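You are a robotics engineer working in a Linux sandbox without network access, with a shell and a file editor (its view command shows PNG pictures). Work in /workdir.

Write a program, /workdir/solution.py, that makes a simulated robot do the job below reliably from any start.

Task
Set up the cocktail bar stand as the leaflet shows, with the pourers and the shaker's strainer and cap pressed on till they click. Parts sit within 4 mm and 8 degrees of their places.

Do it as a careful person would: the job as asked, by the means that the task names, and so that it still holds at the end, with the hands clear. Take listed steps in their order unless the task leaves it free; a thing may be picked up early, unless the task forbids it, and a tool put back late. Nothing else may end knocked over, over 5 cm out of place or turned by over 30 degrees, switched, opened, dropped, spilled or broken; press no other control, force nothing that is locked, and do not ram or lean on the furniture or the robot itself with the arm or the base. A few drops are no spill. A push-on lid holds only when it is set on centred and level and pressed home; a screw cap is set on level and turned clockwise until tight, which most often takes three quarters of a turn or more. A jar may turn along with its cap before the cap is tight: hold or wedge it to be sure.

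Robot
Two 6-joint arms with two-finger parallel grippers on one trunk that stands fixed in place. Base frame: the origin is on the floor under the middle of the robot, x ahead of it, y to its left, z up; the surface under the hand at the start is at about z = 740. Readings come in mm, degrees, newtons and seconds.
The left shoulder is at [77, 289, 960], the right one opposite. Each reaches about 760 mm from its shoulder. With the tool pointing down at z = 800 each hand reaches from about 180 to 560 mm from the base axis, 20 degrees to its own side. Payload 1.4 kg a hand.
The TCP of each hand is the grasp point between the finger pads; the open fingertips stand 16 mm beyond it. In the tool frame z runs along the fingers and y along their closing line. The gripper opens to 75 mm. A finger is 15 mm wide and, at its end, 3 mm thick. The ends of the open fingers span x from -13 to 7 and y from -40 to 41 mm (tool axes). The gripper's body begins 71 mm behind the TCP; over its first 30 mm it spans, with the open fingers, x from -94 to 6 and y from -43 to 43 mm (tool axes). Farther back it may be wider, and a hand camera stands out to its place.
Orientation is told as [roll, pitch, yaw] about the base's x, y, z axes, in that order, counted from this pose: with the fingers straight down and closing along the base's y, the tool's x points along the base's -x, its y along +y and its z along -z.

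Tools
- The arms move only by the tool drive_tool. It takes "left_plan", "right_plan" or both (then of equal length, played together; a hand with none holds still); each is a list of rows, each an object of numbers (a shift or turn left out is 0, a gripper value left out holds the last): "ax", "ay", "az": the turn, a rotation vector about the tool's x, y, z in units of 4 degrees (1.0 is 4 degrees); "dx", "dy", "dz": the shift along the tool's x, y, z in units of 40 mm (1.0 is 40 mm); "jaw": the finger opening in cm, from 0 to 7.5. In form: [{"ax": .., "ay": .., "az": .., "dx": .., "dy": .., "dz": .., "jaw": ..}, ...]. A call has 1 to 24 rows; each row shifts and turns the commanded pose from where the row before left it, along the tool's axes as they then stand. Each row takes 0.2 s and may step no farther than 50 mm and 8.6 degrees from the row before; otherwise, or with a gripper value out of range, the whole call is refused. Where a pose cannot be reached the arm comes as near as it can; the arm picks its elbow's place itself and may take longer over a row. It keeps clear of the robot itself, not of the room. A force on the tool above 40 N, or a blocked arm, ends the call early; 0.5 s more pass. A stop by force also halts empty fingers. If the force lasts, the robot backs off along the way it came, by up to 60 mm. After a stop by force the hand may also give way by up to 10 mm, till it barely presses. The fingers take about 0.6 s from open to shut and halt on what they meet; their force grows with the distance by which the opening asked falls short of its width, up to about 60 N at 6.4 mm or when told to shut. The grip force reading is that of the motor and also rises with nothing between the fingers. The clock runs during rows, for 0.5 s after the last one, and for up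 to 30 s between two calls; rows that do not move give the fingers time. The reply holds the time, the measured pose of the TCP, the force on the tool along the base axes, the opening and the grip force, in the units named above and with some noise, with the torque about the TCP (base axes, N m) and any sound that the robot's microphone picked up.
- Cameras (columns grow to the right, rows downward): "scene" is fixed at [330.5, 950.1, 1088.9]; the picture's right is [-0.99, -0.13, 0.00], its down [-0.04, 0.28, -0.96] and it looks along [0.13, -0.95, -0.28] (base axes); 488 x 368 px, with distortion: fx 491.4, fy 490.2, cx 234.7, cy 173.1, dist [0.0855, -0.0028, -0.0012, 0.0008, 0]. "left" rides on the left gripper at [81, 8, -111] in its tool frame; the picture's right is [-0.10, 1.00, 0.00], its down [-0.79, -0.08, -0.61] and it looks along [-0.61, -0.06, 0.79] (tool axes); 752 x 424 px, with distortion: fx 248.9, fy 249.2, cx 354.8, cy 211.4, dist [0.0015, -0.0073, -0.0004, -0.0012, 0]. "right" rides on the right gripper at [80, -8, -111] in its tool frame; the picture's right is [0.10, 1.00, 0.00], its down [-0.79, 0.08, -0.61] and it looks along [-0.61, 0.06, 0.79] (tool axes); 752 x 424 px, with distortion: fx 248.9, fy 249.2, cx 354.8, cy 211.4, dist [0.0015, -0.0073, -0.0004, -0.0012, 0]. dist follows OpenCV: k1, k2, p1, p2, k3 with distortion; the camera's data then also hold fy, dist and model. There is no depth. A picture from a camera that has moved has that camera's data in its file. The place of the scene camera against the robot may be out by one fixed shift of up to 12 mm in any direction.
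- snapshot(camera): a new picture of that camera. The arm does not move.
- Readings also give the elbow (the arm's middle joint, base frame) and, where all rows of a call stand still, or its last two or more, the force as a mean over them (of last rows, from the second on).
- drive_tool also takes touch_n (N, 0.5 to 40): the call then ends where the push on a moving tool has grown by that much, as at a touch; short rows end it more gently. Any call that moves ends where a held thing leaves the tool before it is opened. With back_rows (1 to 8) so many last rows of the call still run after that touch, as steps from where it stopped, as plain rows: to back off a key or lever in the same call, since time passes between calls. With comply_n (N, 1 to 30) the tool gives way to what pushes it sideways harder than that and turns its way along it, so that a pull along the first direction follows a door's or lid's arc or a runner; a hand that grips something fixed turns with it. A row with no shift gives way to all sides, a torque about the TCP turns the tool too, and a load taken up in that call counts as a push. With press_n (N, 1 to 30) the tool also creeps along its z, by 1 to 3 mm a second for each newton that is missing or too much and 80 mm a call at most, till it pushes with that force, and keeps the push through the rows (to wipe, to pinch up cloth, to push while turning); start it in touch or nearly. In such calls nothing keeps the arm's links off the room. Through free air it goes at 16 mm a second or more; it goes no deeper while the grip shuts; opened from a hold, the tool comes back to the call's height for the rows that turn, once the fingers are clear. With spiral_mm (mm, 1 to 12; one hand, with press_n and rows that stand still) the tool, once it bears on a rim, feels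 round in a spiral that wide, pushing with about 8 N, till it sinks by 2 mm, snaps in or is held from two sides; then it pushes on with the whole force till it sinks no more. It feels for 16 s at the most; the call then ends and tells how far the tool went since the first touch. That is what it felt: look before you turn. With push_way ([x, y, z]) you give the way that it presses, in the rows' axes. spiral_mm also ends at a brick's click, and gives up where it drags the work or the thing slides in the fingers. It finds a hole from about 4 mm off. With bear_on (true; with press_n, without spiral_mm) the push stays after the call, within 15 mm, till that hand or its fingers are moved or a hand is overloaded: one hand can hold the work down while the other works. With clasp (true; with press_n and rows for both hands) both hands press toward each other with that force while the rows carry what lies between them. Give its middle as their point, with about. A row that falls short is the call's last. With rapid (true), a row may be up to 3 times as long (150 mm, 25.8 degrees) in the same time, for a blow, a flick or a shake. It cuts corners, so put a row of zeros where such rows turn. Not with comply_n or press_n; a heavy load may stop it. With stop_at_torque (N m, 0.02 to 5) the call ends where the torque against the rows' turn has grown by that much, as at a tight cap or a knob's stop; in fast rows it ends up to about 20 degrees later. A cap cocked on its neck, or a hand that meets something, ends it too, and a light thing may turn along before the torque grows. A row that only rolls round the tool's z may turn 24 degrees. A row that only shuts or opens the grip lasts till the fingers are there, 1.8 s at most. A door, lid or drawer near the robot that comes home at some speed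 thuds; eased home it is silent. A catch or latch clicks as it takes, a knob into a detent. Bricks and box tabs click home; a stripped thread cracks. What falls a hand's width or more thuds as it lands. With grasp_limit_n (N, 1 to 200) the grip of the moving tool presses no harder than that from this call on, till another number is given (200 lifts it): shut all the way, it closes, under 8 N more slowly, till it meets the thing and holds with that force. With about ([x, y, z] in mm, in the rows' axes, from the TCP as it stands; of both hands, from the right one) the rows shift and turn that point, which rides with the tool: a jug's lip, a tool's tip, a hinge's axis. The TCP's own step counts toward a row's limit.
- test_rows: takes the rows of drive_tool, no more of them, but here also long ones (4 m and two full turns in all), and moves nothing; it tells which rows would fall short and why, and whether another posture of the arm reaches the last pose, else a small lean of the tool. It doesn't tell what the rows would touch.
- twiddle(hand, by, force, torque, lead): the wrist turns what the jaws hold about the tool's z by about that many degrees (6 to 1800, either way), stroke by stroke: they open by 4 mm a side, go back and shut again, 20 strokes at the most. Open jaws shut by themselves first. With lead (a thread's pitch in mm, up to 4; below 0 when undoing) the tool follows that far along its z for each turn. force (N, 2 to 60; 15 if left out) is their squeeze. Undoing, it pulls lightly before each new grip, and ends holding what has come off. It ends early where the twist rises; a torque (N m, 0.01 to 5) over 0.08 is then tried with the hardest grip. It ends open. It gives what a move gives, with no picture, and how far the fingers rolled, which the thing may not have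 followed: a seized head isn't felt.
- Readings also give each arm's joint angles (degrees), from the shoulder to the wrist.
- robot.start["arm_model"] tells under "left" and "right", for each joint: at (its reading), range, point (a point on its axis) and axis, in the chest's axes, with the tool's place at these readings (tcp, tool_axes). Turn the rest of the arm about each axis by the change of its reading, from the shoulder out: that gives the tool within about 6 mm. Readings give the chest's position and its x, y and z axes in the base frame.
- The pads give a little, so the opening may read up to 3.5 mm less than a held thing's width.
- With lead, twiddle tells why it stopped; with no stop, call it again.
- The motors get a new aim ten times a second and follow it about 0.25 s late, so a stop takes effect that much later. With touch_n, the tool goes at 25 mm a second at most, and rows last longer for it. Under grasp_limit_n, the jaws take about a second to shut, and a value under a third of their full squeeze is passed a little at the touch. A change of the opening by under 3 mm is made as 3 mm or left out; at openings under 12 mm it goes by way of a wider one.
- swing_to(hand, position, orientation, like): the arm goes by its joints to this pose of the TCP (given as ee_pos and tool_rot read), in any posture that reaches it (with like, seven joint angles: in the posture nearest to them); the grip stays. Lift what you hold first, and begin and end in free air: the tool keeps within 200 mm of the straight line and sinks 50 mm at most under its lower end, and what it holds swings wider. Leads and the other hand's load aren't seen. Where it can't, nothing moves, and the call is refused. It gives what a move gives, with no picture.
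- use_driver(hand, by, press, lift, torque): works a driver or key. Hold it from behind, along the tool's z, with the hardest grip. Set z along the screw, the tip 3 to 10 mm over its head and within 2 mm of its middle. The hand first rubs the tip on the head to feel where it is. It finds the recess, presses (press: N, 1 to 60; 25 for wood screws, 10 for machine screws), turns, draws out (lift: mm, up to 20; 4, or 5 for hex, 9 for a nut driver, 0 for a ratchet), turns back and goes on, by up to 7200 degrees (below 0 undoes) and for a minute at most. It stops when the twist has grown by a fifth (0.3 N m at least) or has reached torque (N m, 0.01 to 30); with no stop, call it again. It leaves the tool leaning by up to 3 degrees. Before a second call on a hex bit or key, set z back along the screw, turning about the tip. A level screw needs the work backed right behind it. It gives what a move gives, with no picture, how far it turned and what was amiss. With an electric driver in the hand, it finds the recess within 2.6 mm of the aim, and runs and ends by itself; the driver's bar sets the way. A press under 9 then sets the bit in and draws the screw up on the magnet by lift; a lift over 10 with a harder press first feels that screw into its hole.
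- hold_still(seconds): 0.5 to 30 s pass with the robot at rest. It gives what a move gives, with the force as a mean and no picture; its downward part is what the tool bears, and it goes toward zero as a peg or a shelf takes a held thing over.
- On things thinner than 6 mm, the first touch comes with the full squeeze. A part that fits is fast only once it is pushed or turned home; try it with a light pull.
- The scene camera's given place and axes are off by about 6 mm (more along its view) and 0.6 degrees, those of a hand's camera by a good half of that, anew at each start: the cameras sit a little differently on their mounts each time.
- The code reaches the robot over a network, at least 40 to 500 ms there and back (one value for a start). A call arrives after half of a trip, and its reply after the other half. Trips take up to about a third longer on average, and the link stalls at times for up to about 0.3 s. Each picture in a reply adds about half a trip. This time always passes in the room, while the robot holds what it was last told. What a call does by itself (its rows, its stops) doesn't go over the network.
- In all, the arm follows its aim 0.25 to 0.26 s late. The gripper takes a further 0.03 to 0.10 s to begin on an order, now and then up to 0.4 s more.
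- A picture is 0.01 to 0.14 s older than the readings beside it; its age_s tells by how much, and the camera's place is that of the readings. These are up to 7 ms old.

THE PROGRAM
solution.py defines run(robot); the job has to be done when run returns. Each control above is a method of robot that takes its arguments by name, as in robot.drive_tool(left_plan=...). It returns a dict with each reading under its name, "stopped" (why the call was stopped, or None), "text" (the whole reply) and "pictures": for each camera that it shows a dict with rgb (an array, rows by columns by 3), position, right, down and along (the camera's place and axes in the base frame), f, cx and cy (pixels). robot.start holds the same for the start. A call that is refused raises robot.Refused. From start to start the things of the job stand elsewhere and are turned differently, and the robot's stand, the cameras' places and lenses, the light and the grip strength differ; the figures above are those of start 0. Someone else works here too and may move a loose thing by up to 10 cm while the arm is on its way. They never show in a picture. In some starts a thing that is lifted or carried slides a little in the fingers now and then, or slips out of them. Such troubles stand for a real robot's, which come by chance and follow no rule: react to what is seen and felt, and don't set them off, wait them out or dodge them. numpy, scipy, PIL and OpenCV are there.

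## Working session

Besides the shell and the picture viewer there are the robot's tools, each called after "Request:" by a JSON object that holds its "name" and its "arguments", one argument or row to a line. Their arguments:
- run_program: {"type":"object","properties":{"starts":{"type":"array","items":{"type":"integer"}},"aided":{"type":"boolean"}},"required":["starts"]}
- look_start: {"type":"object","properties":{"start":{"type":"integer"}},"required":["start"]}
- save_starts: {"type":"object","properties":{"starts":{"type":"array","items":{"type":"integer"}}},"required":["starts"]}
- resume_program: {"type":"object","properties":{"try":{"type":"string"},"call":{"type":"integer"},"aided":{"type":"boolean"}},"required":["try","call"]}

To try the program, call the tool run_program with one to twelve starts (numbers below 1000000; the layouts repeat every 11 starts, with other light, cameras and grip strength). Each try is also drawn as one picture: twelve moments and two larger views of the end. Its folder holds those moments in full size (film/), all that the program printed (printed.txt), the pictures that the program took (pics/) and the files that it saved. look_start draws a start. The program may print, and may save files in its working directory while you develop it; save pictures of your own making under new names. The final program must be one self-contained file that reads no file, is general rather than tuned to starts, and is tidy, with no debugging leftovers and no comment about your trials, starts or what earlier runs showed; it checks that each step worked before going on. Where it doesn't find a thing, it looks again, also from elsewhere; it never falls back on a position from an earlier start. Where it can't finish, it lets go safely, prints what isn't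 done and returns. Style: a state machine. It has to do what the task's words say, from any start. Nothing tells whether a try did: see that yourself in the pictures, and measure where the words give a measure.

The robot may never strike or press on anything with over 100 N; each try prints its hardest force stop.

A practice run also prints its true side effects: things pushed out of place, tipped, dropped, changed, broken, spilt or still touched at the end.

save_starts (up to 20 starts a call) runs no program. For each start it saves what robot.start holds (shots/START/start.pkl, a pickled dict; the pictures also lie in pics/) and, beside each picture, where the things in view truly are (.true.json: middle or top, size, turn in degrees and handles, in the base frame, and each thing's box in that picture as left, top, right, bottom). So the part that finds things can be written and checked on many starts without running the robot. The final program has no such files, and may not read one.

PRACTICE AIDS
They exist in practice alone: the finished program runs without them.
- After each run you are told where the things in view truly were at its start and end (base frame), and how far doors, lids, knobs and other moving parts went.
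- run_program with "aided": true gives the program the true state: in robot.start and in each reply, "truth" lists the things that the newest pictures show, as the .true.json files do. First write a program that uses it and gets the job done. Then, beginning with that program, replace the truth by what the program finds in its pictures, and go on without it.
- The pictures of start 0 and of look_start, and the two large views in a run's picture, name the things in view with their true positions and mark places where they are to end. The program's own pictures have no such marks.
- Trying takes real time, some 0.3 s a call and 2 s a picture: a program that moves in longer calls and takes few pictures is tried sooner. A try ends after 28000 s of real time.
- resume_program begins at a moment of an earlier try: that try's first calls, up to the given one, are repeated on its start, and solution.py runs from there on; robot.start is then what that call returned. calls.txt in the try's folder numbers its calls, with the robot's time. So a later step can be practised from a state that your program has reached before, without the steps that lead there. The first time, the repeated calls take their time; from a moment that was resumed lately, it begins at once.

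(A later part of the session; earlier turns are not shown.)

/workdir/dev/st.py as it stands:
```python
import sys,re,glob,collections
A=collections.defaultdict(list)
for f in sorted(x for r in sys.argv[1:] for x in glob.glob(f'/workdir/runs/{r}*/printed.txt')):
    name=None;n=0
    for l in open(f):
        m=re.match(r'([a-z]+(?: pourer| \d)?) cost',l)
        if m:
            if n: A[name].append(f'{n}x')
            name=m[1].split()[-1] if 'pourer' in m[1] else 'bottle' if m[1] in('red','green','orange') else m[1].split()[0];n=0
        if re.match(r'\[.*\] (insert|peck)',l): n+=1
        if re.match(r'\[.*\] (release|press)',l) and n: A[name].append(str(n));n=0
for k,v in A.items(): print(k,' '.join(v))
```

Request:
{"name": "run_program", "arguments": {
  "starts": [0,3,4,2],
  "aided": true
}}

```text
start 0: the program ran to its end; ended at 1842 s after 1187 calls; force stops 0; side effects: none; picture: runs/037_start0/film.png
truly, at the start (base frame, mm): orange bitters bottle middle [461.0, 346.0, 787.0], turned -37.0 degrees; green bitters bottle middle [265.0, 479.0, 787.0], turned -162.0 degrees; red bitters bottle middle [371.0, 356.0, 787.0], turned 24.0 degrees; olive pick middle [472.0, -324.0, 789.0], turned -73.0 degrees; olive pick middle [485.0, -366.0, 789.0], turned -73.0 degrees; olive pick middle [481.0, -163.0, 789.0], turned -73.0 degrees; olive pick middle [491.0, -207.0, 789.0], turned -73.0 degrees; steel stirrer middle [512.0, -265.0, 819.0], turned -73.0 degrees; wooden muddler middle [530.0, -330.0, 815.0], turned -73.0 degrees; olive jar middle [594.0, 233.0, 774.0], turned 100.0 degrees; steel jigger middle [465.0, 442.0, 765.0], turned 160.0 degrees; shaker tin middle [331.0, -191.0, 790.0], turned -64.0 degrees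; brass pourer middle [598.0, -91.0, 750.0], turned 14.0 degrees; brass pourer middle [606.0, -220.0, 750.0], turned 13.0 degrees; brass pourer middle [326.0, -425.0, 750.0], turned 27.0 degrees; shaker strainer middle [209.0, -222.0, 762.0], turned -150.0 degrees
truly, at the end (base frame, mm): orange bitters bottle middle [486.0, 172.0, 803.0], turned -90.0 degrees; green bitters bottle middle [485.0, 108.0, 803.0], turned -90.0 degrees; red bitters bottle middle [486.0, 45.0, 803.0], turned -92.0 degrees; olive pick middle [412.0, 119.0, 791.0], turned -32.0 degrees; olive pick middle [409.0, 86.0, 791.0], turned -21.0 degrees; olive pick middle [412.0, 154.0, 791.0], turned -43.0 degrees; olive pick middle [410.0, 187.0, 791.0], turned -53.0 degrees; steel stirrer middle [413.0, -29.0, 819.0], turned -73.0 degrees; wooden muddler middle [488.0, -10.0, 819.0], turned -74.0 degrees; olive jar middle [411.0, 26.0, 792.0], turned 101.0 degrees; steel jigger middle [408.0, -76.0, 785.0], turned 140.0 degrees; shaker tin middle [484.0, -70.0, 808.0], turned -84.0 degrees; brass pourer middle [485.0, 108.0, 861.0], turned -116.0 degrees; brass pourer middle [486.0, 45.0, 861.0], turned 167.0 degrees; brass pourer middle [486.0, 172.0, 861.0], turned -126.0 degrees; shaker strainer middle [484.0, -70.0, 871.0], turned 130.0 degrees
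finish
[1187 1842s] report
The stand is set up.
cpu 93 mem 246
setbacks {} calls 1187 clock 1842.2
.............................................................................................................................................................................................................................................................................................................................................................................................................................................................................................................................................................................................................................................................................................................................................................................................................................................................................................................................................................................................................................................................................................................................................................................................................................................................................................................................................................................................................................................................................................................................................................................................................................................................................................................................................................................................................................................................................................................................................................................................................................................................................................................................................................................................................................................................................................................................................................................................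...................................................................................................

start 3: the program ran to its end; ended at 3064 s after 1600 calls; force stops 0; side effects: none; picture: runs/037_start3/film.png
truly, at the start (base frame, mm): orange bitters bottle middle [393.0, 351.0, 787.0], turned 3.0 degrees; green bitters bottle middle [200.0, 181.0, 787.0], turned -129.0 degrees; red bitters bottle middle [560.0, 339.0, 787.0], turned -73.0 degrees; olive pick middle [445.0, -367.0, 789.0], turned -100.0 degrees; olive pick middle [437.0, -410.0, 789.0], turned -100.0 degrees; olive pick middle [524.0, -226.0, 789.0], turned -100.0 degrees; olive pick middle [514.0, -271.0, 789.0], turned -100.0 degrees; steel stirrer middle [507.0, -332.0, 819.0], turned -100.0 degrees; wooden muddler middle [493.0, -398.0, 815.0], turned -100.0 degrees; olive jar middle [287.0, -44.0, 774.0], turned -32.0 degrees; steel jigger middle [392.0, 291.0, 765.0], turned -176.0 degrees; shaker tin middle [244.0, -221.0, 790.0], turned -120.0 degrees; brass pourer middle [619.0, -443.0, 750.0], turned -124.0 degrees; brass pourer middle [557.0, -98.0, 750.0], turned -24.0 degrees; brass pourer middle [327.0, -151.0, 750.0], turned 180.0 degrees; shaker strainer middle [649.0, -310.0, 762.0], turned 164.0 degrees
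truly, at the end (base frame, mm): orange bitters bottle middle [486.0, 122.0, 803.0], turned -89.0 degrees; green bitters bottle middle [486.0, 58.0, 803.0], turned -90.0 degrees; red bitters bottle middle [486.0, -5.0, 803.0], turned -88.0 degrees; olive pick middle [411.0, 138.0, 791.0], turned -46.0 degrees; olive pick middle [412.0, 104.0, 791.0], turned -38.0 degrees; olive pick middle [412.0, 36.0, 791.0], turned -75.0 degrees; olive pick middle [412.0, 70.0, 791.0], turned -60.0 degrees; steel stirrer middle [413.0, -75.0, 819.0], turned -90.0 degrees; wooden muddler middle [488.0, -60.0, 819.0], turned -100.0 degrees; olive jar middle [411.0, -24.0, 792.0], turned -82.0 degrees; steel jigger middle [409.0, -126.0, 785.0], turned 152.0 degrees; shaker tin middle [485.0, -119.0, 808.0], turned -99.0 degrees; brass pourer middle [486.0, -5.0, 861.0], turned -140.0 degrees; brass pourer middle [486.0, 58.0, 861.0], turned 146.0 degrees; brass pourer middle [486.0, 122.0, 861.0], turned 82.0 degrees; shaker strainer middle [485.0, -119.0, 871.0], turned 134.0 degrees

cpu 144 mem 256
setbacks {'green': 2, 'green pourer': 1, 'red pourer': 2} calls 1600 clock 3064.2
............................................................................................................................................................................................................................................................................................................................................................................................................................................................................................................................................................................................................................................................................................................................................................................................................................................................................................................................................................................................................................................................................................................................................................................................................................................................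....................................................................................................................................................................................................................................................................................................................................................................................................................................................................................................................................................................................................................................................................................................................................................................................................................................................................................................................................................................................................................................................................................................................................................................................................................................

start 4: the program ran to its end; ended at 2022 s after 1157 calls; force stops 0; side effects: none; picture: runs/037_start4/film.png
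truly, at the start (base frame, mm): orange bitters bottle middle [427.0, 520.0, 787.0], turned -104.0 degrees; green bitters bottle middle [507.0, 527.0, 787.0], turned 113.0 degrees; red bitters bottle middle [405.0, 371.0, 787.0], turned 85.0 degrees; olive pick middle [462.0, -247.0, 789.0], turned -93.0 degrees; olive pick middle [460.0, -291.0, 789.0], turned -93.0 degrees; olive pick middle [523.0, -98.0, 789.0], turned -93.0 degrees; olive pick middle [519.0, -143.0, 789.0], turned -93.0 degrees; steel stirrer middle [519.0, -205.0, 819.0], turned -93.0 degrees; wooden muddler middle [514.0, -272.0, 815.0], turned -93.0 degrees; olive jar middle [325.0, 481.0, 774.0], turned -80.0 degrees; steel jigger middle [536.0, 354.0, 765.0], turned 171.0 degrees; shaker tin middle [204.0, -236.0, 790.0], turned 161.0 degrees; brass pourer middle [606.0, 120.0, 750.0], turned 52.0 degrees; brass pourer middle [308.0, 95.0, 750.0], turned -106.0 degrees; brass pourer middle [385.0, -39.0, 750.0], turned 66.0 degrees; shaker strainer middle [600.0, -115.0, 762.0], turned -104.0 degrees
truly, at the end (base frame, mm): orange bitters bottle middle [486.0, 272.0, 803.0], turned -89.0 degrees; green bitters bottle middle [486.0, 209.0, 803.0], turned -88.0 degrees; red bitters bottle middle [485.0, 144.0, 803.0], turned -94.0 degrees; olive pick middle [410.0, 185.0, 791.0], turned -61.0 degrees; olive pick middle [412.0, 218.0, 791.0], turned -40.0 degrees; olive pick middle [411.0, 286.0, 791.0], turned -64.0 degrees; olive pick middle [412.0, 253.0, 791.0], turned -44.0 degrees; steel stirrer middle [518.0, -202.0, 818.0], turned -92.0 degrees; wooden muddler middle [488.0, 90.0, 819.0], turned -80.0 degrees; olive jar middle [411.0, 127.0, 792.0], turned -130.0 degrees;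 steel jigger middle [407.0, 24.0, 785.0], turned 151.0 degrees; shaker tin middle [484.0, 30.0, 808.0], turned 82.0 degrees; brass pourer middle [485.0, 144.0, 861.0], turned 144.0 degrees; brass pourer middle [486.0, 272.0, 861.0], turned 164.0 degrees; brass pourer middle [486.0, 209.0, 861.0], turned 95.0 degrees; shaker strainer middle [484.0, 30.0, 871.0], turned -93.0 degrees
Not done: stirrer
cpu 149 mem 218
setbacks {'red pourer': 2, 'stirrer': 9} calls 1157 clock 2021.6
...........................................................................................................................................................................................................................................................................................................................................................................................................................................................................................................................................................................................................................................................................................................................................................................................................................................................................................................................................................................................................................................................................................................................................................................................................................................................................................................................................................................................................................................................................................................................................................................................................................................................................................................................................................................................................................................................................................................................................................................................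.....................................................................................................................................................................................................................................................................................................................................................................................................................................................................................................

start 2: the program ran to its end; ended at 3750 s after 2203 calls; force stops 0; side effects: none; picture: runs/037_start2/film.png
truly, at the start (base frame, mm): orange bitters bottle middle [666.0, 161.0, 787.0], turned -50.0 degrees; green bitters bottle middle [360.0, 241.0, 787.0], turned 96.0 degrees; red bitters bottle middle [492.0, 320.0, 787.0], turned -82.0 degrees; olive pick middle [518.0, -436.0, 789.0], turned -93.0 degrees; olive pick middle [515.0, -480.0, 789.0], turned -93.0 degrees; olive pick middle [580.0, -287.0, 789.0], turned -93.0 degrees; olive pick middle [575.0, -332.0, 789.0], turned -93.0 degrees; steel stirrer middle [575.0, -394.0, 819.0], turned -93.0 degrees; wooden muddler middle [570.0, -461.0, 815.0], turned -93.0 degrees; olive jar middle [287.0, 53.0, 774.0], turned 136.0 degrees; steel jigger middle [614.0, 237.0, 765.0], turned 87.0 degrees; shaker tin middle [717.0, -386.0, 790.0], turned 153.0 degrees; brass pourer middle [344.0, -106.0, 750.0], turned 7.0 degrees; brass pourer middle [608.0, -44.0, 750.0], turned -24.0 degrees; brass pourer middle [460.0, -450.0, 750.0], turned -95.0 degrees; shaker strainer middle [288.0, -212.0, 762.0], turned 37.0 degrees
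truly, at the end (base frame, mm): orange bitters bottle middle [528.0, 63.0, 803.0], turned -88.0 degrees; green bitters bottle middle [527.0, -1.0, 803.0], turned -91.0 degrees; red bitters bottle middle [527.0, -65.0, 803.0], turned -93.0 degrees; olive pick middle [518.0, -436.0, 789.0], turned -93.0 degrees; olive pick middle [515.0, -480.0, 789.0], turned -93.0 degrees; olive pick middle [580.0, -287.0, 789.0], turned -93.0 degrees; olive pick middle [575.0, -332.0, 789.0], turned -93.0 degrees; steel stirrer middle [453.0, -140.0, 819.0], turned -130.0 degrees; wooden muddler middle [570.0, -461.0, 815.0], turned -93.0 degrees; olive jar middle [453.0, -84.0, 792.0], turned 75.0 degrees; steel jigger middle [449.0, -185.0, 785.0], turned 56.0 degrees; shaker tin middle [525.0, -179.0, 808.0], turned 153.0 degrees; brass pourer middle [528.0, 63.0, 861.0], turned -144.0 degrees; brass pourer middle [608.0, -44.0, 750.0], turned -24.0 degrees; brass pourer middle [527.0, -1.0, 861.0], turned 131.0 degrees; shaker strainer middle [525.0, -179.0, 871.0], turned -46.0 degrees
green pourer': 1, 'red pourer': 11, 'strainer': 1, 'cap': 1, 'stirrer': 3} calls 2203 clock 3749.7
.....................................................................................................................................................................................................................................................................................................................................................................................................................................................................................................................................................................................................................................................................................................................................................................................................................................................................................................................................................................................................................................................................................................................................................................................................................................................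...........................................................................................................................................................................................................................................................................................................................................................................................................................................................................................................................................................................................................................................................................................................................................................................................................................................................................................................................................................................................................................................................................................................................................................................................................................................
```

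```bash
cd /workdir/dev; cat lg.sh; for s in 0 3 4 2; do echo == $s; grep -n "TROUBLE\|CRASH\|SLID" ../runs/037_start$s/printed.txt | cut -c1-150; done; ./py st.py 037 2>&1 | cut -c1-250
```

```text
#!/bin/bash
sed -n "$2p" /workdir/runs/$1/printed.txt | sed -E 's/ +/ /g; s/\[ /[/g; s/ \]/]/g; s/-0\.([] ])/0\1/g; s/([0-9])\.([] ])/\1\2/g; s/\.0([], ])/\1/g' | grep -v -E "${4:-^ stand |^ label view|^ in hand}" | awk '/^\[[0-9]+ [0-9]+s\]/{printf "\n%s %s:", substr($1,2), $3; next}{printf "%s |", $0}' | grep -v -E "^[0-9]+ (choose|release|recover):$" | cut -c1-${3:-330}
== 0
== 3
92:TROUBLE green: the left arm fell short
151:  SLID 2.3 [-4.6 -0.5 13.6]
202:TROUBLE green: the part is lost
542:TROUBLE green pourer: the part does not go in
639:TROUBLE red pourer: the part is not where it was
651:TROUBLE red pourer: the part is not where it was
== 4
299:TROUBLE red pourer: the part is not where it was
306:TROUBLE red pourer: the part is lost
384:  SLID 1.71 [ 2.4  0.1 -1. ]
567:TROUBLE stirrer: no arm can take the part
582:TROUBLE stirrer: the fingers did not close on the part
597:TROUBLE stirrer: the fingers did not close on the part
607:TROUBLE stirrer: no arm can take the part
617:TROUBLE stirrer: no arm can take the part
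627:TROUBLE stirrer: no arm can take the part
637:TROUBLE stirrer: no arm can take the part
647:TROUBLE stirrer: no arm can take the part
654:TROUBLE stirrer: the part is lost
== 2
333:TROUBLE green pourer: stopped in row 3 (right hand): the arm was blocked; the commanded pose is now the measured one
387:TROUBLE red pourer: the part is not where it was
391:TROUBLE red pourer: the part is lost
408:TROUBLE red pourer: the part is not where it was
412:TROUBLE red pourer: the part is lost
450:TROUBLE red pourer: the fingers did not close on the part
457:TROUBLE red pourer: the part is lost
495:TROUBLE red pourer: the part is not where it was
502:TROUBLE red pourer: the part is lost
625:TROUBLE red pourer: the part was not found
797:TROUBLE strainer: the part does not go in
960:TROUBLE cap: the part does not go in
1313:TROUBLE stirrer: the part does not go in
1494:TROUBLE stirrer: the part does not go in
1509:TROUBLE stirrer: the part is lost
bottle 1 1 1 1 1 1 1 7 2 1 1 1 1
pourer 1 1 1 1 1 1 10 1 1 1 1
tin 1 3 1 1
strainer 1 10 1 1
cap 1 8 1 1
jigger 1 5 1 1
jar 1 5 1 1
stirrer 2 24 4 1
muddler 1 1 1
pick 2 2 5 2 3 4 2 2 2 2 2 1
```

```bash
cd /workdir/dev; ./lg.sh 037_start4 1,45 200; echo ...;  ./lg.sh 037_start4 290,325 420; echo ...;  ./lg.sh 037_start4 535,612 520
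```

```text
0 survey: candidate green [505.4 526.6 787.5] [0 0 1] 2.49 T[2, 0, 0] z[740, 835] tilt0 yaw113.0 | candidate red [402.4 371.6 787.5] [0 0 1] 2.4 T[3, -1, 0] z[740, 835] tilt0 yaw85.0 | candidate jar [
95 search: ! call 110 drive_tool {'right hand out of reach, approached as far as the arm can': "row 5 (row 5: the arm would meet the robot's body; short by 32 mm and 2 degrees)"} | candidate stirrer [
...
 sight [-1.3 -1.1 0.2] [0 0 0] 0.41 0.21 T[4, 2, -1] z[756, 851] tilt0 yaw-88.0 | label error -1 T[2, 1, 0] z[756, 851] tilt0 yaw-88 stand -0.2 |
369 plan:red pourer cost 28.6 left axis [-0.8 0.3 0.6] at [604.5 120.7 747.6] |
369 approach: sight [-9.1 9.1 -0.1] [-0.3 0.1 12.5] 0.03 -0.01 T[25, 84, 2] z[737, 763] tilt90 yaw-123.0 |TROUBLE red pourer: the part is not where it was |
374 make_sure: sight [11.7 -13.6 2.7] [0.6 -0.6 -7.5] 0.02 -0 T[4, 107, 0] z[737, 763] tilt90 yaw-123.0 | sight [5.4 16.3 0.4] [-2.3 0.5 27.9] 0.05 -0 T[10, 77, 2] z[737, 763] tilt90 yaw-123.0 | sight [26.6 17.4 4.3] [-1.6 1.9 -19.1] 0.03 0.01 T[-11, 76, -2] z[737, 763] tilt90 yaw-123.0 | make sure 0 [0 0 0] |TROUBLE red pourer: the part is lost |
381 search: candidate pourer [616.6 213.9 749.8] [-0.9 0.5 0] 2.49 T[3, 0, 0] z[737, 763] tilt90 yaw-123.0 | sight [0.3 0.8 -1.4] [-0.2 -0.4 -2.7] 0.53 0.59 T[3, -1, 2] z[737, 763] tilt90 yaw-123.0 | sight [-1 1.1 -0.1] [-0.1 -0.5 0.2] 0.47 0.53 T[4, -2, 2] z[737, 763] tilt90 yaw-123.0 | sight [0.9 0.4 -0.9] [0.2 0 -0.2] 0.4 0.55 T[3, -2, 3] z[737, 763] tilt90 yaw-123.0 | sight [1.4 0.2 -1.1] [-0.5 -0.5 12.4] 0.53 0.
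400 plan:red pourer cost 20.3 left axis [0.8 -0.2 -0.6] at [616.7 216.2 747.3] |
400 approach: sight [-0.6 -2.1 0.6] [0.3 0.5 0] 0.4 0.62 T[4, 0, 2] z[737, 763] tilt90 yaw-123.0 |
402 grasp: at grip [-1.3 -0.6 0.2] [-0.1 0.9 -0.2] | closed 18.5 21.3 |
...

605 plan:jar cost 1.8 left axis [-0.3 0 -0.9] at [322.4 480.6 773.8] |
605 approach: sight [-1.1 0.9 -0.3] [0.1 0 0] 0.54 0.35 T[4, -1, 1] z[740, 808] tilt0 yaw-80.0 |
607 grasp: at grip [-1.7 -1 -2.2] [-0.7 1.3 -0.1] | closed 46.6 47.6 |
614 lift: held [-0.6 0 -0.5] [-0.1 -0.2 0.1] T[4, 0, 1] z[756, 825] tilt1 yaw-81.0 |
616 carry: put cost 1.2 [409.4 126.2 758] [0 0 1] |
618 insert: held [0.1 0 -0.1] [0 0.1 0] T[3, -1, 1] z[785, 854] tilt1 yaw-130.0 | touch 0.7 way 1 [0.3 -0.6 -4.7] | held [0.1 0 -0.1] [0 0 0] T[3, 0, 0] z[758, 827] tilt1 yaw-130.0 | foot [0.2 0.4 -12] [-1.6, 0.2, 1.8] |
629 lower: held [0.1 0 -0.1] [0 0 0] T[3, -1, 0] z[758, 827] tilt1 yaw-130.0 | foot [-0.3 -0.4 -12] [-2.2, 0.5, 7.9] |
634 inspect: sight [-1.5 2.6 -0.3] [-0.1 0 0] 0.49 0.42 T[3, -2, 1] z[758, 826] tilt0 yaw-130.0 |
635 plan:stirrer cost inf left axis [0 0 -1] at [647.7 190.8 753.4] |TROUBLE stirrer: no arm can take the part |
638 make_sure: sight [4.2 -17.6 4.2] [-0.8 0 0.7] 0.54 0.3 T[-133, -378, 61] z[744, 893] tilt2 yaw-93.0 | sight [-1 -1.9 -2.8] [1.2 -4.4 0.7] 0.3 0.3 T[-132, -376, 64] z[744, 893] tilt2 yaw-93.0 | sight [-1.9 2.3 2.1] [0.7 1.8 0.2] 0.3 0.3 T[-130, -378, 62] z[744, 893] tilt2 yaw-93.0 | make sure 1.13 [1.3 -17.3 3.5] |
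644 plan:stirrer cost 56.4 left axis [-0.9 0 -0.4] at [649 173.5 756.9] |
644 approach: sight [5.2 1.8 -0.5] [0.4 0 1.5] 0.57 0.3 T[-135, -380, 63] z[744, 893] tilt2 yaw-93.0 |
646 grasp: at grip [-0.8 -1.2 1.6] [-1.8 0.6 -1.2] | closed 0 16.0 |TROUBLE stirrer: the fingers did not close on the part |
661 make_sure: sight [3 -11.6 2.5] [-0.2 0 -1.8] 0.37 0.3 T[-138, -369, 60] z[744, 893] tilt2 yaw-93.0 | sight [0.7 -2.3 3.6] [-1.2 -1.1 -1.2] 0.24 0.3 T[-139, -366, 57] z[744, 893] tilt2 yaw-93.0 | sight [-3.9 -0.3 -3.7] [0.9 2.1 0] 0.35 0.3 T[-135, -366, 60] z[744, 893] tilt2 yaw-93.0 | make sure 0.95 [-0.2 -14.2 2.4] |
668 plan:stirrer cost 81.2 left axis [-0.9 0 -0.4] at [654 161.1 758.8] |
668 approach: sight [1.4 0.2 0.1] [0 0 0.5] 0.35 0.3 T[-136, -366, 60] z[744, 893] tilt2 yaw-93.0 |
670 grasp: at grip [2.3 -0.6 4.4] [-0.5 -0.7 -0.2] | closed 0 16.0 |TROUBLE stirrer: the fingers did not close on the part |
683 make_sure: sight [4.5 -9.3 2] [0.9 0 -3.3] 0.16 0.3 T[-141, -357, 58] z[744, 893] tilt2 yaw-93.0 | sight [2.2 -2.1 -0.2] [-0.1 -2.3 0.5] 0.18 0.3 T[-143, -355, 58] z[744, 893] tilt2 yaw-93.0 | sight [0.5 -2.2 -1.2] [-0.3 0.2 -0.4] 0.18 0.3 T[-144, -353, 60] z[744, 893] tilt2 yaw-93.0 | make sure 0.52 [7.2 -13.6 0.6] |
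690 plan:stirrer cost inf left axis [0 0 -1] at [662.6 147.7 759.4] |TROUBLE stirrer: no arm can take the part |
693 make_sure: sight [3.9 -3.4 0.2] [0.7 0 4.3] 0.56 0.3 T[-148, -349, 59] z[744, 893] tilt2 yaw-93.0 | sight [-1.2 -1.2 -1.6] [0.9 2.4 0.3] 0.26 0.3 T[-146, -348, 61] z[744, 893] tilt2 yaw-93.0 | sight [-4.2 -0.9 -4.6] [-0.2 -0.4 -0.1] 0.33 0.3 T[-142, -347, 66] z[744, 893] tilt2 yaw-93.0 |
```

```bash
cd /workdir/dev; sed -n 1,62p ../runs/037_start4/printed.txt | grep -v "^    sight" | cut -c1-150; for s in 0 3 2; do echo == $s; sed -n '1,/plan$/p' ../runs/037_start$s/printed.txt | grep "stirrer\|confirmed\|search\|pourer" | cut -c1-140; done; cat ov.py
```

```text
[0 0s] survey
  candidate green [505.4 526.6 787.5] [0. 0. 1.] 2.49 T[2, 0, 0] z[740.0, 835.0] tilt0 yaw113.0
  candidate red [402.4 371.6 787.5] [0. 0. 1.] 2.4 T[3, -1, 0] z[740.0, 835.0] tilt0 yaw85.0
  candidate jar [322.4 480.6 773.8] [0. 0. 1.] 2.38 T[3, 0, 0] z[740.0, 808.0] tilt0 yaw-80.0
  candidate pick [ 456.4 -249.4  789.2] [0. 0. 1.] 2.32 T[6, 2, 0] z[744.0, 835.0] tilt2 yaw-93.0
  candidate pick [ 453.4 -292.4  789.2] [0. 0. 1.] 2.25 T[7, 1, 0] z[744.0, 835.0] tilt2 yaw-93.0
  candidate orange [424.4 520.6 787.5] [0. 0. 1.] 2.22 T[3, -1, 0] z[740.0, 835.0] tilt0 yaw-104.0
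  candidate pick [519.4 -99.4 789.2] [0. 0. 1.] 2.2 T[4, 1, 0] z[744.0, 835.0] tilt2 yaw-93.0
  candidate pick [ 513.4 -142.4  789.2] [0. 0. 1.] 2.16 T[6, -1, 0] z[744.0, 835.0] tilt2 yaw-93.0
  candidate pourer [305.2  94.3 749.8] [-0.3 -1.   0. ] 2.09 T[3, 1, 0] z[740.0, 760.0] tilt90 yaw-106.0
  candidate muddler [ 510.4 -273.4  815. ] [0. 0. 1.] 1.92 T[4, 1, 0] z[744.0, 886.0] tilt0 yaw-93.0
  candidate jigger [533.4 354.6 764.9] [0. 0. 1.] 1.75 T[3, -1, 0] z[740.0, 790.0] tilt0 yaw171.0
  candidate pourer [382.7 -37.5 749.8] [0.5 0.9 0. ] 1.75 T[2, -1, 0] z[740.0, 760.0] tilt90 yaw66.0
  candidate cap [ 315.4 -333.4  752. ] [0. 0. 1.] 1.6 
  candidate stirrer [ 516.4 -204.4  818.5] [0. 0. 1.] 1.5 T[3, -1, 0] z[744.0, 893.0] tilt2 yaw-93.0
  confirmed 0.0 [ 488.2 -238.   820.2] [0.1 0.1 1. ] T[31, 33, -1] z[744.0, 893.0] tilt2 yaw-93.0
  candidate tin [ 200.4 -234.4  789.8] [0. 0. 1.] 1.35 T[4, -2, 0] z[740.0, 840.0] tilt0 yaw161.0
  confirmed 1.3 [ 201.5 -235.4  788.8] [ 0. -0.  1.] T[3, -1, 1] z[740.0, 840.0] tilt0 yaw161.0
  candidate pourer [603.6 118.8 749.8] [0.7 0.7 0. ] 1.17 T[2, 1, 0] z[740.0, 760.0] tilt90 yaw52.0
  confirmed 1.41 [604.5 120.7 747.6] [ 0.6  0.8 -0. ] T[2, -1, 2] z[740.0, 760.0] tilt90 yaw52.0
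  candidate strainer [ 595.4 -116.4  762.5] [0. 0. 1.] 0.58 T[5, 1, 0] z[740.0, 785.0] tilt0 yaw-104.0
  confirmed 0.72 [ 595.3 -116.8  759.8] [-0.  0.  1.] T[5, 2, 2] z[740.0, 785.0] tilt0 yaw-104.0
[95 180s] choose
[95 180s] search
   ! call 110 drive_tool {'right hand out of reach, approached as far as the arm can': "row 5 (row 5: the arm would meet the robot's body; short by 32
  candidate stirrer [662.4  71.2 745.4] [0. 1. 0.] 2.25 T[-143, -276, 74] z[744.0, 893.0] tilt2 yaw-93.0
  confirmed 0.93 [671.3 129.6 740.7] [-0.  -1.   0.1] T[-152, -335, 78] z[744.0, 893.0] tilt2 yaw-93.0
  candidate stirrer [653.4 208.2 745.4] [0. 1. 0.] 2.06 T[-134, -413, 74] z[744.0, 893.0] tilt2 yaw-93.0
  confirmed 0.91 [647.7 190.8 753.4] [ 0.   1.  -0.1] T[-129, -396, 66] z[744.0, 893.0] tilt2 yaw-93.0
[136 259s] choose
[136 259s] plan
    label view [0. 0. 3.]
    label view [0. 0. 5.]
== 0
  candidate pourer [ 604.8 -220.7  749.8] [1.  0.3 0. ] 1.97 T[1, 1, 0] z[740.0, 760.0] tilt90 yaw13.0
  candidate pourer [596.8 -91.7 749.8] [1.  0.3 0. ] 1.83 T[1, 1, 0] z[740.0, 760.0] tilt90 yaw14.0
  confirmed 0.95 [ 390.4 -445.7  751.6] [0. 0. 1.] 
  candidate pourer [ 320.3 -422.6  749.8] [0.9 0.5 0. ] 1.3 T[6, -2, 0] z[740.0, 760.0] tilt90 yaw27.0
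  confirmed 1.1 [ 320.  -423.5  750.4] [ 0.9  0.5 -0. ] T[6, -1, 0] z[740.0, 760.0] tilt90 yaw27.0
  candidate stirrer [ 508.4 -265.9  818.5] [0. 0. 1.] 1.15 T[4, 1, 0] z[744.0, 893.0] tilt2 yaw-73.0
  confirmed 0.69 [ 506.6 -266.6  818.3] [0. 0. 1.] T[5, 2, 1] z[744.0, 893.0] tilt2 yaw-73.0
== 3
  candidate pourer [ 332.5 -153.3  749.8] [-1.  0.  0.] 2.1 T[-6, 2, 0] z[740.0, 760.0] tilt90 yaw180.0
  candidate pourer [ 566.9 -101.5  749.8] [ 0.9 -0.5  0. ] 1.53 T[-240, -49, 0] z[740.0, 760.0] tilt90 yaw180.0
  confirmed 1.1 [ 329.6 -400.3  750.9] [ 0. -0.  1.] T[-7, 1, 1] z[740.0, 764.0] tilt0 yaw101.0
  candidate stirrer [ 514.  -335.3  818.5] [0. 0. 1.] 1.28 T[-7, 3, 0] z[744.0, 893.0] tilt2 yaw-100.0
  confirmed 0.82 [ 514.2 -335.6  817.5] [0. 0. 1.] T[-7, 4, 2] z[744.0, 893.0] tilt2 yaw-100.0
  confirmed 0.96 [402.3 287.1 763.6] [-0. -0.  1.] T[-10, 4, 1] z[740.0, 790.0] tilt0 yaw-176.0
  candidate pourer [ 624.8 -447.4  749.8] [-0.7 -0.7  0. ] 1.01 T[-6, 4, 0] z[740.0, 760.0] tilt90 yaw-124.0
  confirmed 0.81 [ 624.4 -448.3  747.9] [-0.5 -0.8 -0. ] T[-5, 5, 2] z[740.0, 760.0] tilt90 yaw-124.0
  confirmed 0.72 [ 656.3 -313.7  759.2] [-0. -0.  1.] T[-7, 4, 3] z[740.0, 785.0] tilt0 yaw164.0
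== 2
  candidate pourer [ 348.  -105.   749.8] [1. 0. 0.] 1.58 T[-4, -1, 0] z[740.0, 760.0] tilt90 yaw7.0
  candidate stirrer [180.5 552.  818.5] [0. 0. 1.] 1.44 T[394, -946, 0] z[744.0, 893.0] tilt2 yaw-93.0
  confirmed 0.0 [214.3 582.4 819.3] [0. 0. 1.] T[361, -976, 0] z[744.0, 893.0] tilt2 yaw-93.0
  confirmed 1.15 [671.1 160.9 784.6] [-0.  0.  1.] T[-5, 0, 2] z[740.0, 835.0] tilt0 yaw-50.0
  candidate pourer [ 459.5 -451.5  749.8] [-0. -1.  0.] 1.43 T[0, 1, 0] z[740.0, 760.0] tilt90 yaw-95.0
  confirmed 1.17 [ 459.2 -452.8  748.4] [-0.1 -1.  -0. ] T[1, 3, 2] z[740.0, 760.0] tilt90 yaw-95.0
  candidate pourer [612.4 -45.2 749.8] [ 0.9 -0.5  0. ] 1.41 T[-4, 1, 0] z[740.0, 760.0] tilt90 yaw-24.0
  confirmed 1.16 [611.8 -46.1 747.7] [ 0.9 -0.4 -0. ] T[-4, 2, 2] z[740.0, 760.0] tilt90 yaw-24.0
  confirmed 1.1 [ 574.5 -333.3  787.4] [-0.  0.  1.] T[1, 1, 2] z[744.0, 835.0] tilt2 yaw-93.0
  confirmed 0.95 [ 396.2 -322.6  750.2] [ 0. -0.  1.] 
  confirmed 0.95 [616.6 237.4 763.6] [-0. -0.  1.] T[-3, 0, 1] z[740.0, 790.0] tilt0 yaw87.0
  candidate stirrer [ 576.5 -395.   818.5] [0. 0. 1.] 1.14 T[-2, 1, 0] z[744.0, 893.0] tilt2 yaw-93.0
  confirmed 0.75 [ 575.5 -393.7  814.2] [0. 0. 1.] T[0, 0, 5] z[744.0, 893.0] tilt2 yaw-93.0
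from dv import *
from harness import undump
import glob
def overlay(v,size=330,raw=False):
    if hasattr(v,'held'):
        w=v.like(v.rgb);w.eye,w.axes=v.mount;p,_=v.held.edges(w.eye);p=p[~behind_hand(v.opening,w.eye,p)];allp=w.project(v.held.balls()[:,:3])
    else: w=v;p,_=v.body.edges(v.eye);p=p[v.shows(p)];allp=w.project(v.body.balls()[:,:3])
    c=(allp.min(0)+allp.max(0))/2;r=int(max((allp.max(0)-allp.min(0)).max()/2+14,32));k=size/(2*r)
    M=np.array([[k,0,-k*(c[0]-r)],[0,k,-k*(c[1]-r)]]);im=cv2.warpAffine(((v.rgb/255.)**.75*255).astype(np.uint8),M,(size,size),flags=cv2.INTER_CUBIC)
    if not raw:
        for u in w.project(p)*k+M[:,2]: cv2.circle(im,tuple((u*8).round().astype(int).tolist()),7,(0,255,255),-1,8,3)
        if hasattr(v,'marks'):
            for u in v.project(v.marks)*k+M[:,2]: cv2.circle(im,tuple((u*8).round().astype(int).tolist()),7,(255,0,255),-1,8,3)
    return up(im)
def views(run,pat='*'): return [(f.split('/')[-1][:-4],undump(f)) for f in sorted(glob.glob(f'/workdir/runs/{run}/views/*{pat}*.pkl'))]
if __name__=='__main__':
    L=[x for pat in sys.argv[2].split(',') for x in views(sys.argv[1],pat)];n=int(sys.argv[3]) if len(sys.argv)>3 else 12;raw='r' in sys.argv[4:];ims=[]
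    for name,v in L[:n]:
        for r in ([True,False] if raw else [False]):
            im=overlay(v,raw=r);cv2.putText(im,name,(3,14),0,.45,(255,255,0));ims.append(im)
    jpg(grid(ims,4))
```

```bash
cd /workdir/dev; sed -n 15,20p ../runs/037_start4/printed.txt | cut -c1-140; ./py ov.py 037_start4 sight_stirrer 8; sed -n '/def colour_fill/,/^def \|^    def [a-z_]*(self)/p' src/c_view.py | head -30; grep -n "STIRRER = \|^COLOURS" -A4 src/b_shapes.py src/c_view.py | cut -c1-200 | head -20
```

```text
  candidate stirrer [ 516.4 -204.4  818.5] [0. 0. 1.] 1.5 T[3, -1, 0] z[744.0, 893.0] tilt2 yaw-93.0
    sight [-28.2 -33.6   1.7] [-3.   6.4 -0. ] 0.2 0.3 T[31, 33, -1] z[744.0, 893.0] tilt2 yaw-93.0
    sight [-7.5 18.2  4.9] [ 5.4  2.4 -0. ] 0.14 0.3 T[38, 15, -6] z[744.0, 893.0] tilt2 yaw-93.0
    sight [  5.7 -20.7   0. ] [-11.5  -5.1  -0. ] 0.1 0.3 T[25, 54, -1] z[744.0, 893.0] tilt2 yaw-93.0
  confirmed 0.0 [ 488.2 -238.   820.2] [0.1 0.1 1. ] T[31, 33, -1] z[744.0, 893.0] tilt2 yaw-93.0
  candidate tin [ 200.4 -234.4  789.8] [0. 0. 1.] 1.35 T[4, -2, 0] z[740.0, 840.0] tilt0 yaw161.0
    def colour_fill(self, body, colour):
        """How much more a colour shows just inside a body's outline than just outside. Steel mirrors any colour."""
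        if colour == 'steel':
            return .3
        mask, band, (height, radius) = np.zeros_like(self.free), np.ones((15, 15), np.uint8), body.shape.profile.T
        rings = self.project(body.at(height)[:, None] + radius[:, None, None] * heading(np.arange(24) * np.pi / 12) @ body.axes.T)
        for pair in zip(rings, rings[1:]):
            cv2.fillConvexPoly(mask, cv2.convexHull(np.vstack(pair).round().astype(np.int32)), 1)
        inside, outside = (mask - cv2.erode(mask, band)) * self.free, (cv2.dilate(mask, band) - mask) * self.free
        return (self.likeness(colour) * (inside / (inside.sum() + 30) - outside / (outside.sum() + 30))).sum()

    def edge_field(self, blur):
        if 'field' not in self.cache:
            self.cache['field'] = edge_field(self.contrast()) * self.free[..., None]
        if blur not in self.cache:
            self.cache[blur] = cv2.GaussianBlur(self.cache['field'], (0, 0), blur)
        return self.cache[blur]

    def normals(self, points, ways):
        along = unit(self.project(points + .05 * ways) - self.project(points))
        return along[..., ::-1] * [1, -1]

    def motion(self, points, pivot):
        """How the points' pixels move with a turn about `pivot` and a shift of what they lie on."""
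        shift = np.stack([self.project(points + .01 * step) - self.project(points) for step in np.eye(3)], -1) / .01
        return np.concatenate([np.cross((points - pivot)[:, None], shift), shift], -1)


def doubled(normals):
src/b_shapes.py:250:STIRRER = Shape([(0, 1), (2, 2.5), (133, 2.5), *arc(141, 0, 8, 8, 22.5, 180)])
src/b_shapes.py-251-PICK = Shape([(0, .2), (6, 1.6), (69.5, 1.6), *arc(80, 0, 10.5, 7, 15, 180)])
src/b_shapes.py-252-
src/b_shapes.py-253-# Colours as the two contrasts with the table's colour (see View.contrast), and their spreads.
src/b_shapes.py:254:COLOURS = {'red': (1.2, .27, .4, .25), 'orange': (.75, .65, .22, .22), 'green': (-.85, 0, .35, .3),
src/b_shapes.py-255-           'brass': (.2, .62, .15, .18), 'olive': (-.35, .42, .2, .2), 'walnut': (.45, .36, .14, .14),
src/b_shapes.py-256-           'steel': (-.18, -.26, .09, .14), 'paper': (-.2, -.35, .1, .15), 'pine': (-.04, .16, .06, .08),
src/b_shapes.py-257-           'label': (-.15, -.15, .1, .15)}
src/b_shapes.py-258-
```

View /workdir/v/a.jpg

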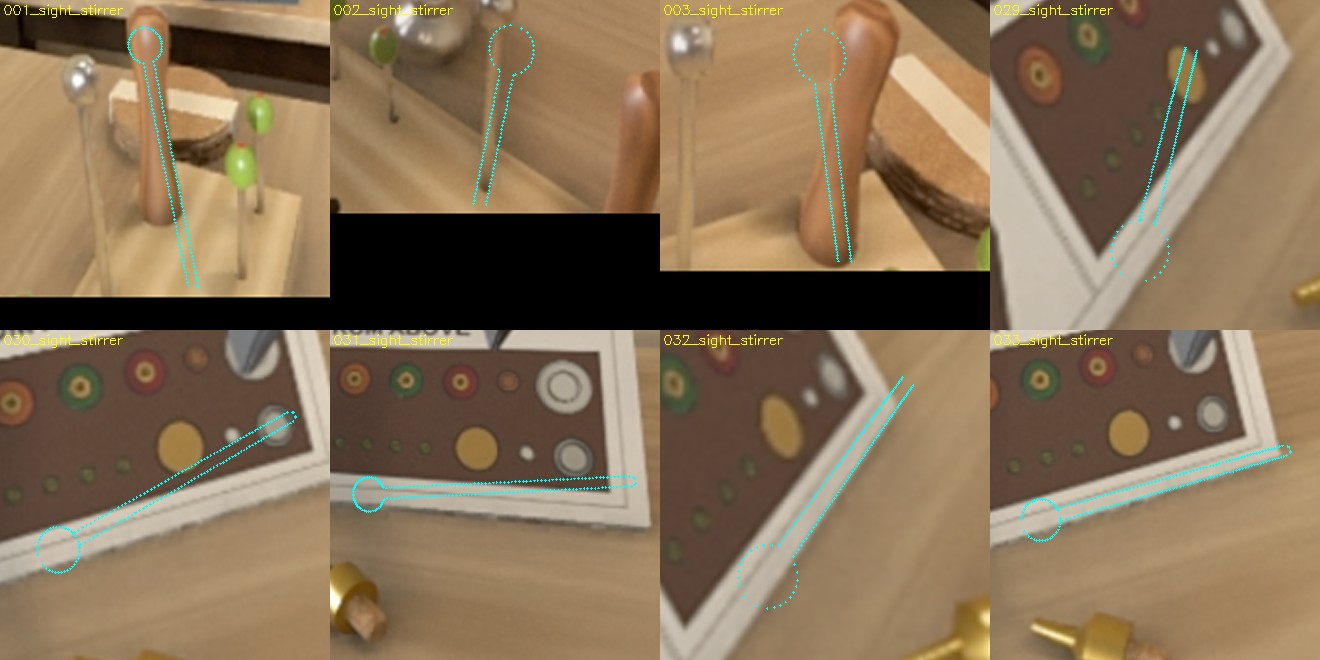

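```bash
cd /workdir/dev; sed -n '/^def fit_edges/,$p' src/c_view.py; ./lg.sh 037_start2 322,345 400;  ./lg.sh 037_start2 378,503 330 "^ stand |^ label view|^ in hand|^ sight .*zzz"
```

```text
def fit_edges(view, edges, pivot, spread, blurs=(), rounds=2):
    """Fit a rigid thing. `edges(rotation, shift)` gives its visible edges after that move about `pivot`."""
    twist, information, found = np.zeros(6), np.zeros((6, 6)), 0.
    stages = [blurs[:3], blurs[3:]] if len(blurs) > 3 else [blurs] * bool(blurs)
    for k, stage in enumerate(stages + [None] * rounds):
        points, ways = edges(turn(twist[:3]), twist[3:])
        if len(points) < 8:
            return np.zeros(6), np.zeros((6, 6)), 0.
        if stage:
            step = search_edges(view, points, ways, pivot + twist[3:], spread * .1 ** k, stage)
        else:
            step, information, found = refine_edges(view, points, ways, pivot + twist[3:], spread, twist)
        twist = np.r_[turn_of(turn(step[:3]) @ turn(twist[:3])), twist[3:] + step[3:]]
    return twist, information, found
 regrip cost 4.8 right axis [-0.6 0 -0.8] |
378 approach: sight [-3.2 -0.8 0] [-0.7 0.8 0] 0.41 0.3 T[-1, 1, 0] z[839, 884] tilt0 yaw129.0 |
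380 grasp: at grip [-2 -1.1 0.2] [-0.9 0.7 -0.1] | closed 4.7 5 |
387 press: press 8 [-4.4 0.3 0.2] 6 | press 12 [-6.3 0.4 -1] 11 | press 16 [-7.4 -0.4 -2.3] 14 | ! call 391 drive_tool {'stopped': 'stopped in row 3 (right hand): the arm was blocked; the commanded pose is now the measured one', 'heard': 'snap', 'stopped in row 3 (right hand)': 'the arm was blocked; the commanded pose is now the measured one'} |TROUBLE green pourer: stopped in row 3 (right hand): 
395 inspect: sight [-4.5 -2.4 -1] [0.2 0.1 0] 0.36 0.31 T[0, 3, 0] z[838, 883] tilt0 yaw130.0 |
396 check_label: sight [-1.3 -0.1 0] [0 0 0] 0.37 0.23 T[-3, 1, -1] z[756, 851] tilt0 yaw-92.0 | sight [-5.5 -2.8 -0.4] [0.1 0.1 0] 0.3 0.26 T[1, 3, 0] z[756, 851] tilt0 yaw-92.0 | label error -46 T[-4, 1, 0] z[756, 851] tilt0 yaw-92 stand -0.2 | regrip cost 26 left axis [-0.7 0 -0.7] |
 label error 1 T[-4, 1, 0] z[756, 851] tilt0 yaw-91 stand -0.2 |
450 plan_press:
450 plan:red pourer cost 36.4 right axis [-0.8 -0.4 0.5] at [611.8 -46.1 747.7] |
450 approach: sight [0 0 0] [0 0 0] 0 -0 T[-4, 2, 2] z[740, 760] tilt90 yaw-24.0 |TROUBLE red pourer: the part is not where it was |
455 make_sure: make sure 0 [0 0 0] |TROUBLE red pourer: the part is lost |
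455 search: candidate pourer [609.7 -46.3 749.8] [0.9 -0.5 0] 0.9 T[-2, 2, 0] z[740, 760] tilt90 yaw-24.0 | sight [2.5 1.8 -2.5] [0.8 1.8 8.7] 0.41 0.32 T[-4, 1, 3] z[740, 760] tilt90 yaw-24.0 | sight [0.3 2.2 -0.6] [0 0.2 0.2] 0.45 0.34 T[-5, -2, 3] z[740, 760] tilt90 yaw-24.0 | sight [-0.4 0.5 -0.7] [0 0 0] 0.41 0.37 T[-4, -2,
472 plan:red pourer cost 40.9 right axis [-0.8 -0.4 0.5] at [612.2 -41.8 746] |
472 approach: sight [0 0 0] [0 0 0] 0 -0.02 T[-4, -2, 4] z[740, 760] tilt90 yaw-24.0 |TROUBLE red pourer: the part is not where it was |
477 make_sure: make sure 0 [0 0 0] |TROUBLE red pourer: the part is lost |
477 search: candidate pourer [457.2 -120.3 779.8] [0 1 0] 0.48 T[78, 128, 81] z[838, 883] tilt0 yaw131.0 | sight [6.6 -6.2 1.6] [3.1 -2.8 -28.8] 0.21 0.1 T[144, 83, -31] z[740, 760] tilt90 yaw-24.0 | sight [-1.6 -1.1 -1.6] [0 0.1 -0.2] 0.1 0.1 T[146, 84, -30] z[740, 760] tilt90 yaw-24.0 | sight [-0.6 -0.5 -1] [-0.1 -0.1 -0.3] 0.
508 plan:red pourer cost 16.8 right axis [-0.9 0 -0.5] at [457.7 -144.6 777.2] |
508 approach: sight [-1.4 11.2 -0.1] [-0.1 0 7.1] 0.2 0.12 T[152, 89, -27] z[740, 760] tilt90 yaw-24.0 |
511 grasp: at grip [1.2 0.9 3] [0.1 0.1 0.2] | closed 0 19.6 |TROUBLE red pourer: the fingers did not close on the part |
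524 make_sure: sight [-7.6 -11.6 -2.4] [2 0.1 -1.1] 0.17 0.06 T[78, 143, 86] z[838, 883] tilt0 yaw131.0 | sight [-6.1 -4 -0.9] [0.7 0.1 -1.6] 0.14 0.13 T[77, 135, 85] z[838, 883] tilt0 yaw131.0 | sight [-3.5 15.5 -0.5] [3.3 -0.1 -8.1] 0.21 -0.04 T[74, 116, 84] z[838, 883] tilt0 yaw131.0 | make sure 0 [0 0 0] |TROUBLE red pourer:
532 search: candidate pourer [448.1 -129.1 779.8] [-0.3 1 0] 0.45 T[79, 127, 81] z[838, 883] tilt0 yaw131.0 | sight [-10.6 -9.1 -2] [-1 0.1 -16.4] 0.14 0.09 T[89, 136, 83] z[838, 883] tilt0 yaw131.0 | sight [5 -3.2 -0.3] [-0.4 -0.1 13] 0.17 0.15 T[74, 130, 82] z[838, 883] tilt0 yaw131.0 | sight [-4.1 -3.1 -1.6] [-0.7 -0.3 -0.1] 
550 plan:red pourer cost 7.6 right axis [-1 0 -0.2] at [455.1 -133.9 780.7] |
550 approach: sight [1.9 -4 -0.2] [-0.3 -0.1 3.4] 0.15 0.1 T[70, 136, 80] z[838, 883] tilt0 yaw131.0 |TROUBLE red pourer: the part is not where it was |
555 make_sure: sight [-11.3 -13.4 -2.3] [-4.8 -1 4.4] 0.19 0.15 T[83, 145, 83] z[838, 883] tilt0 yaw131.0 | sight [-2.9 -1.2 -4.9] [-0.2 0 0] 0.13 0.06 T[86, 147, 87] z[838, 883] tilt0 yaw131.0 | sight [-2.6 1.9 -1.2] [0.1 0 0] 0.13 -0.05 T[86, 143, 84] z[838, 883] tilt0 yaw131.0 | make sure 0 [-11.3 -13.4 -2.3] |TROUBLE red pou
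```

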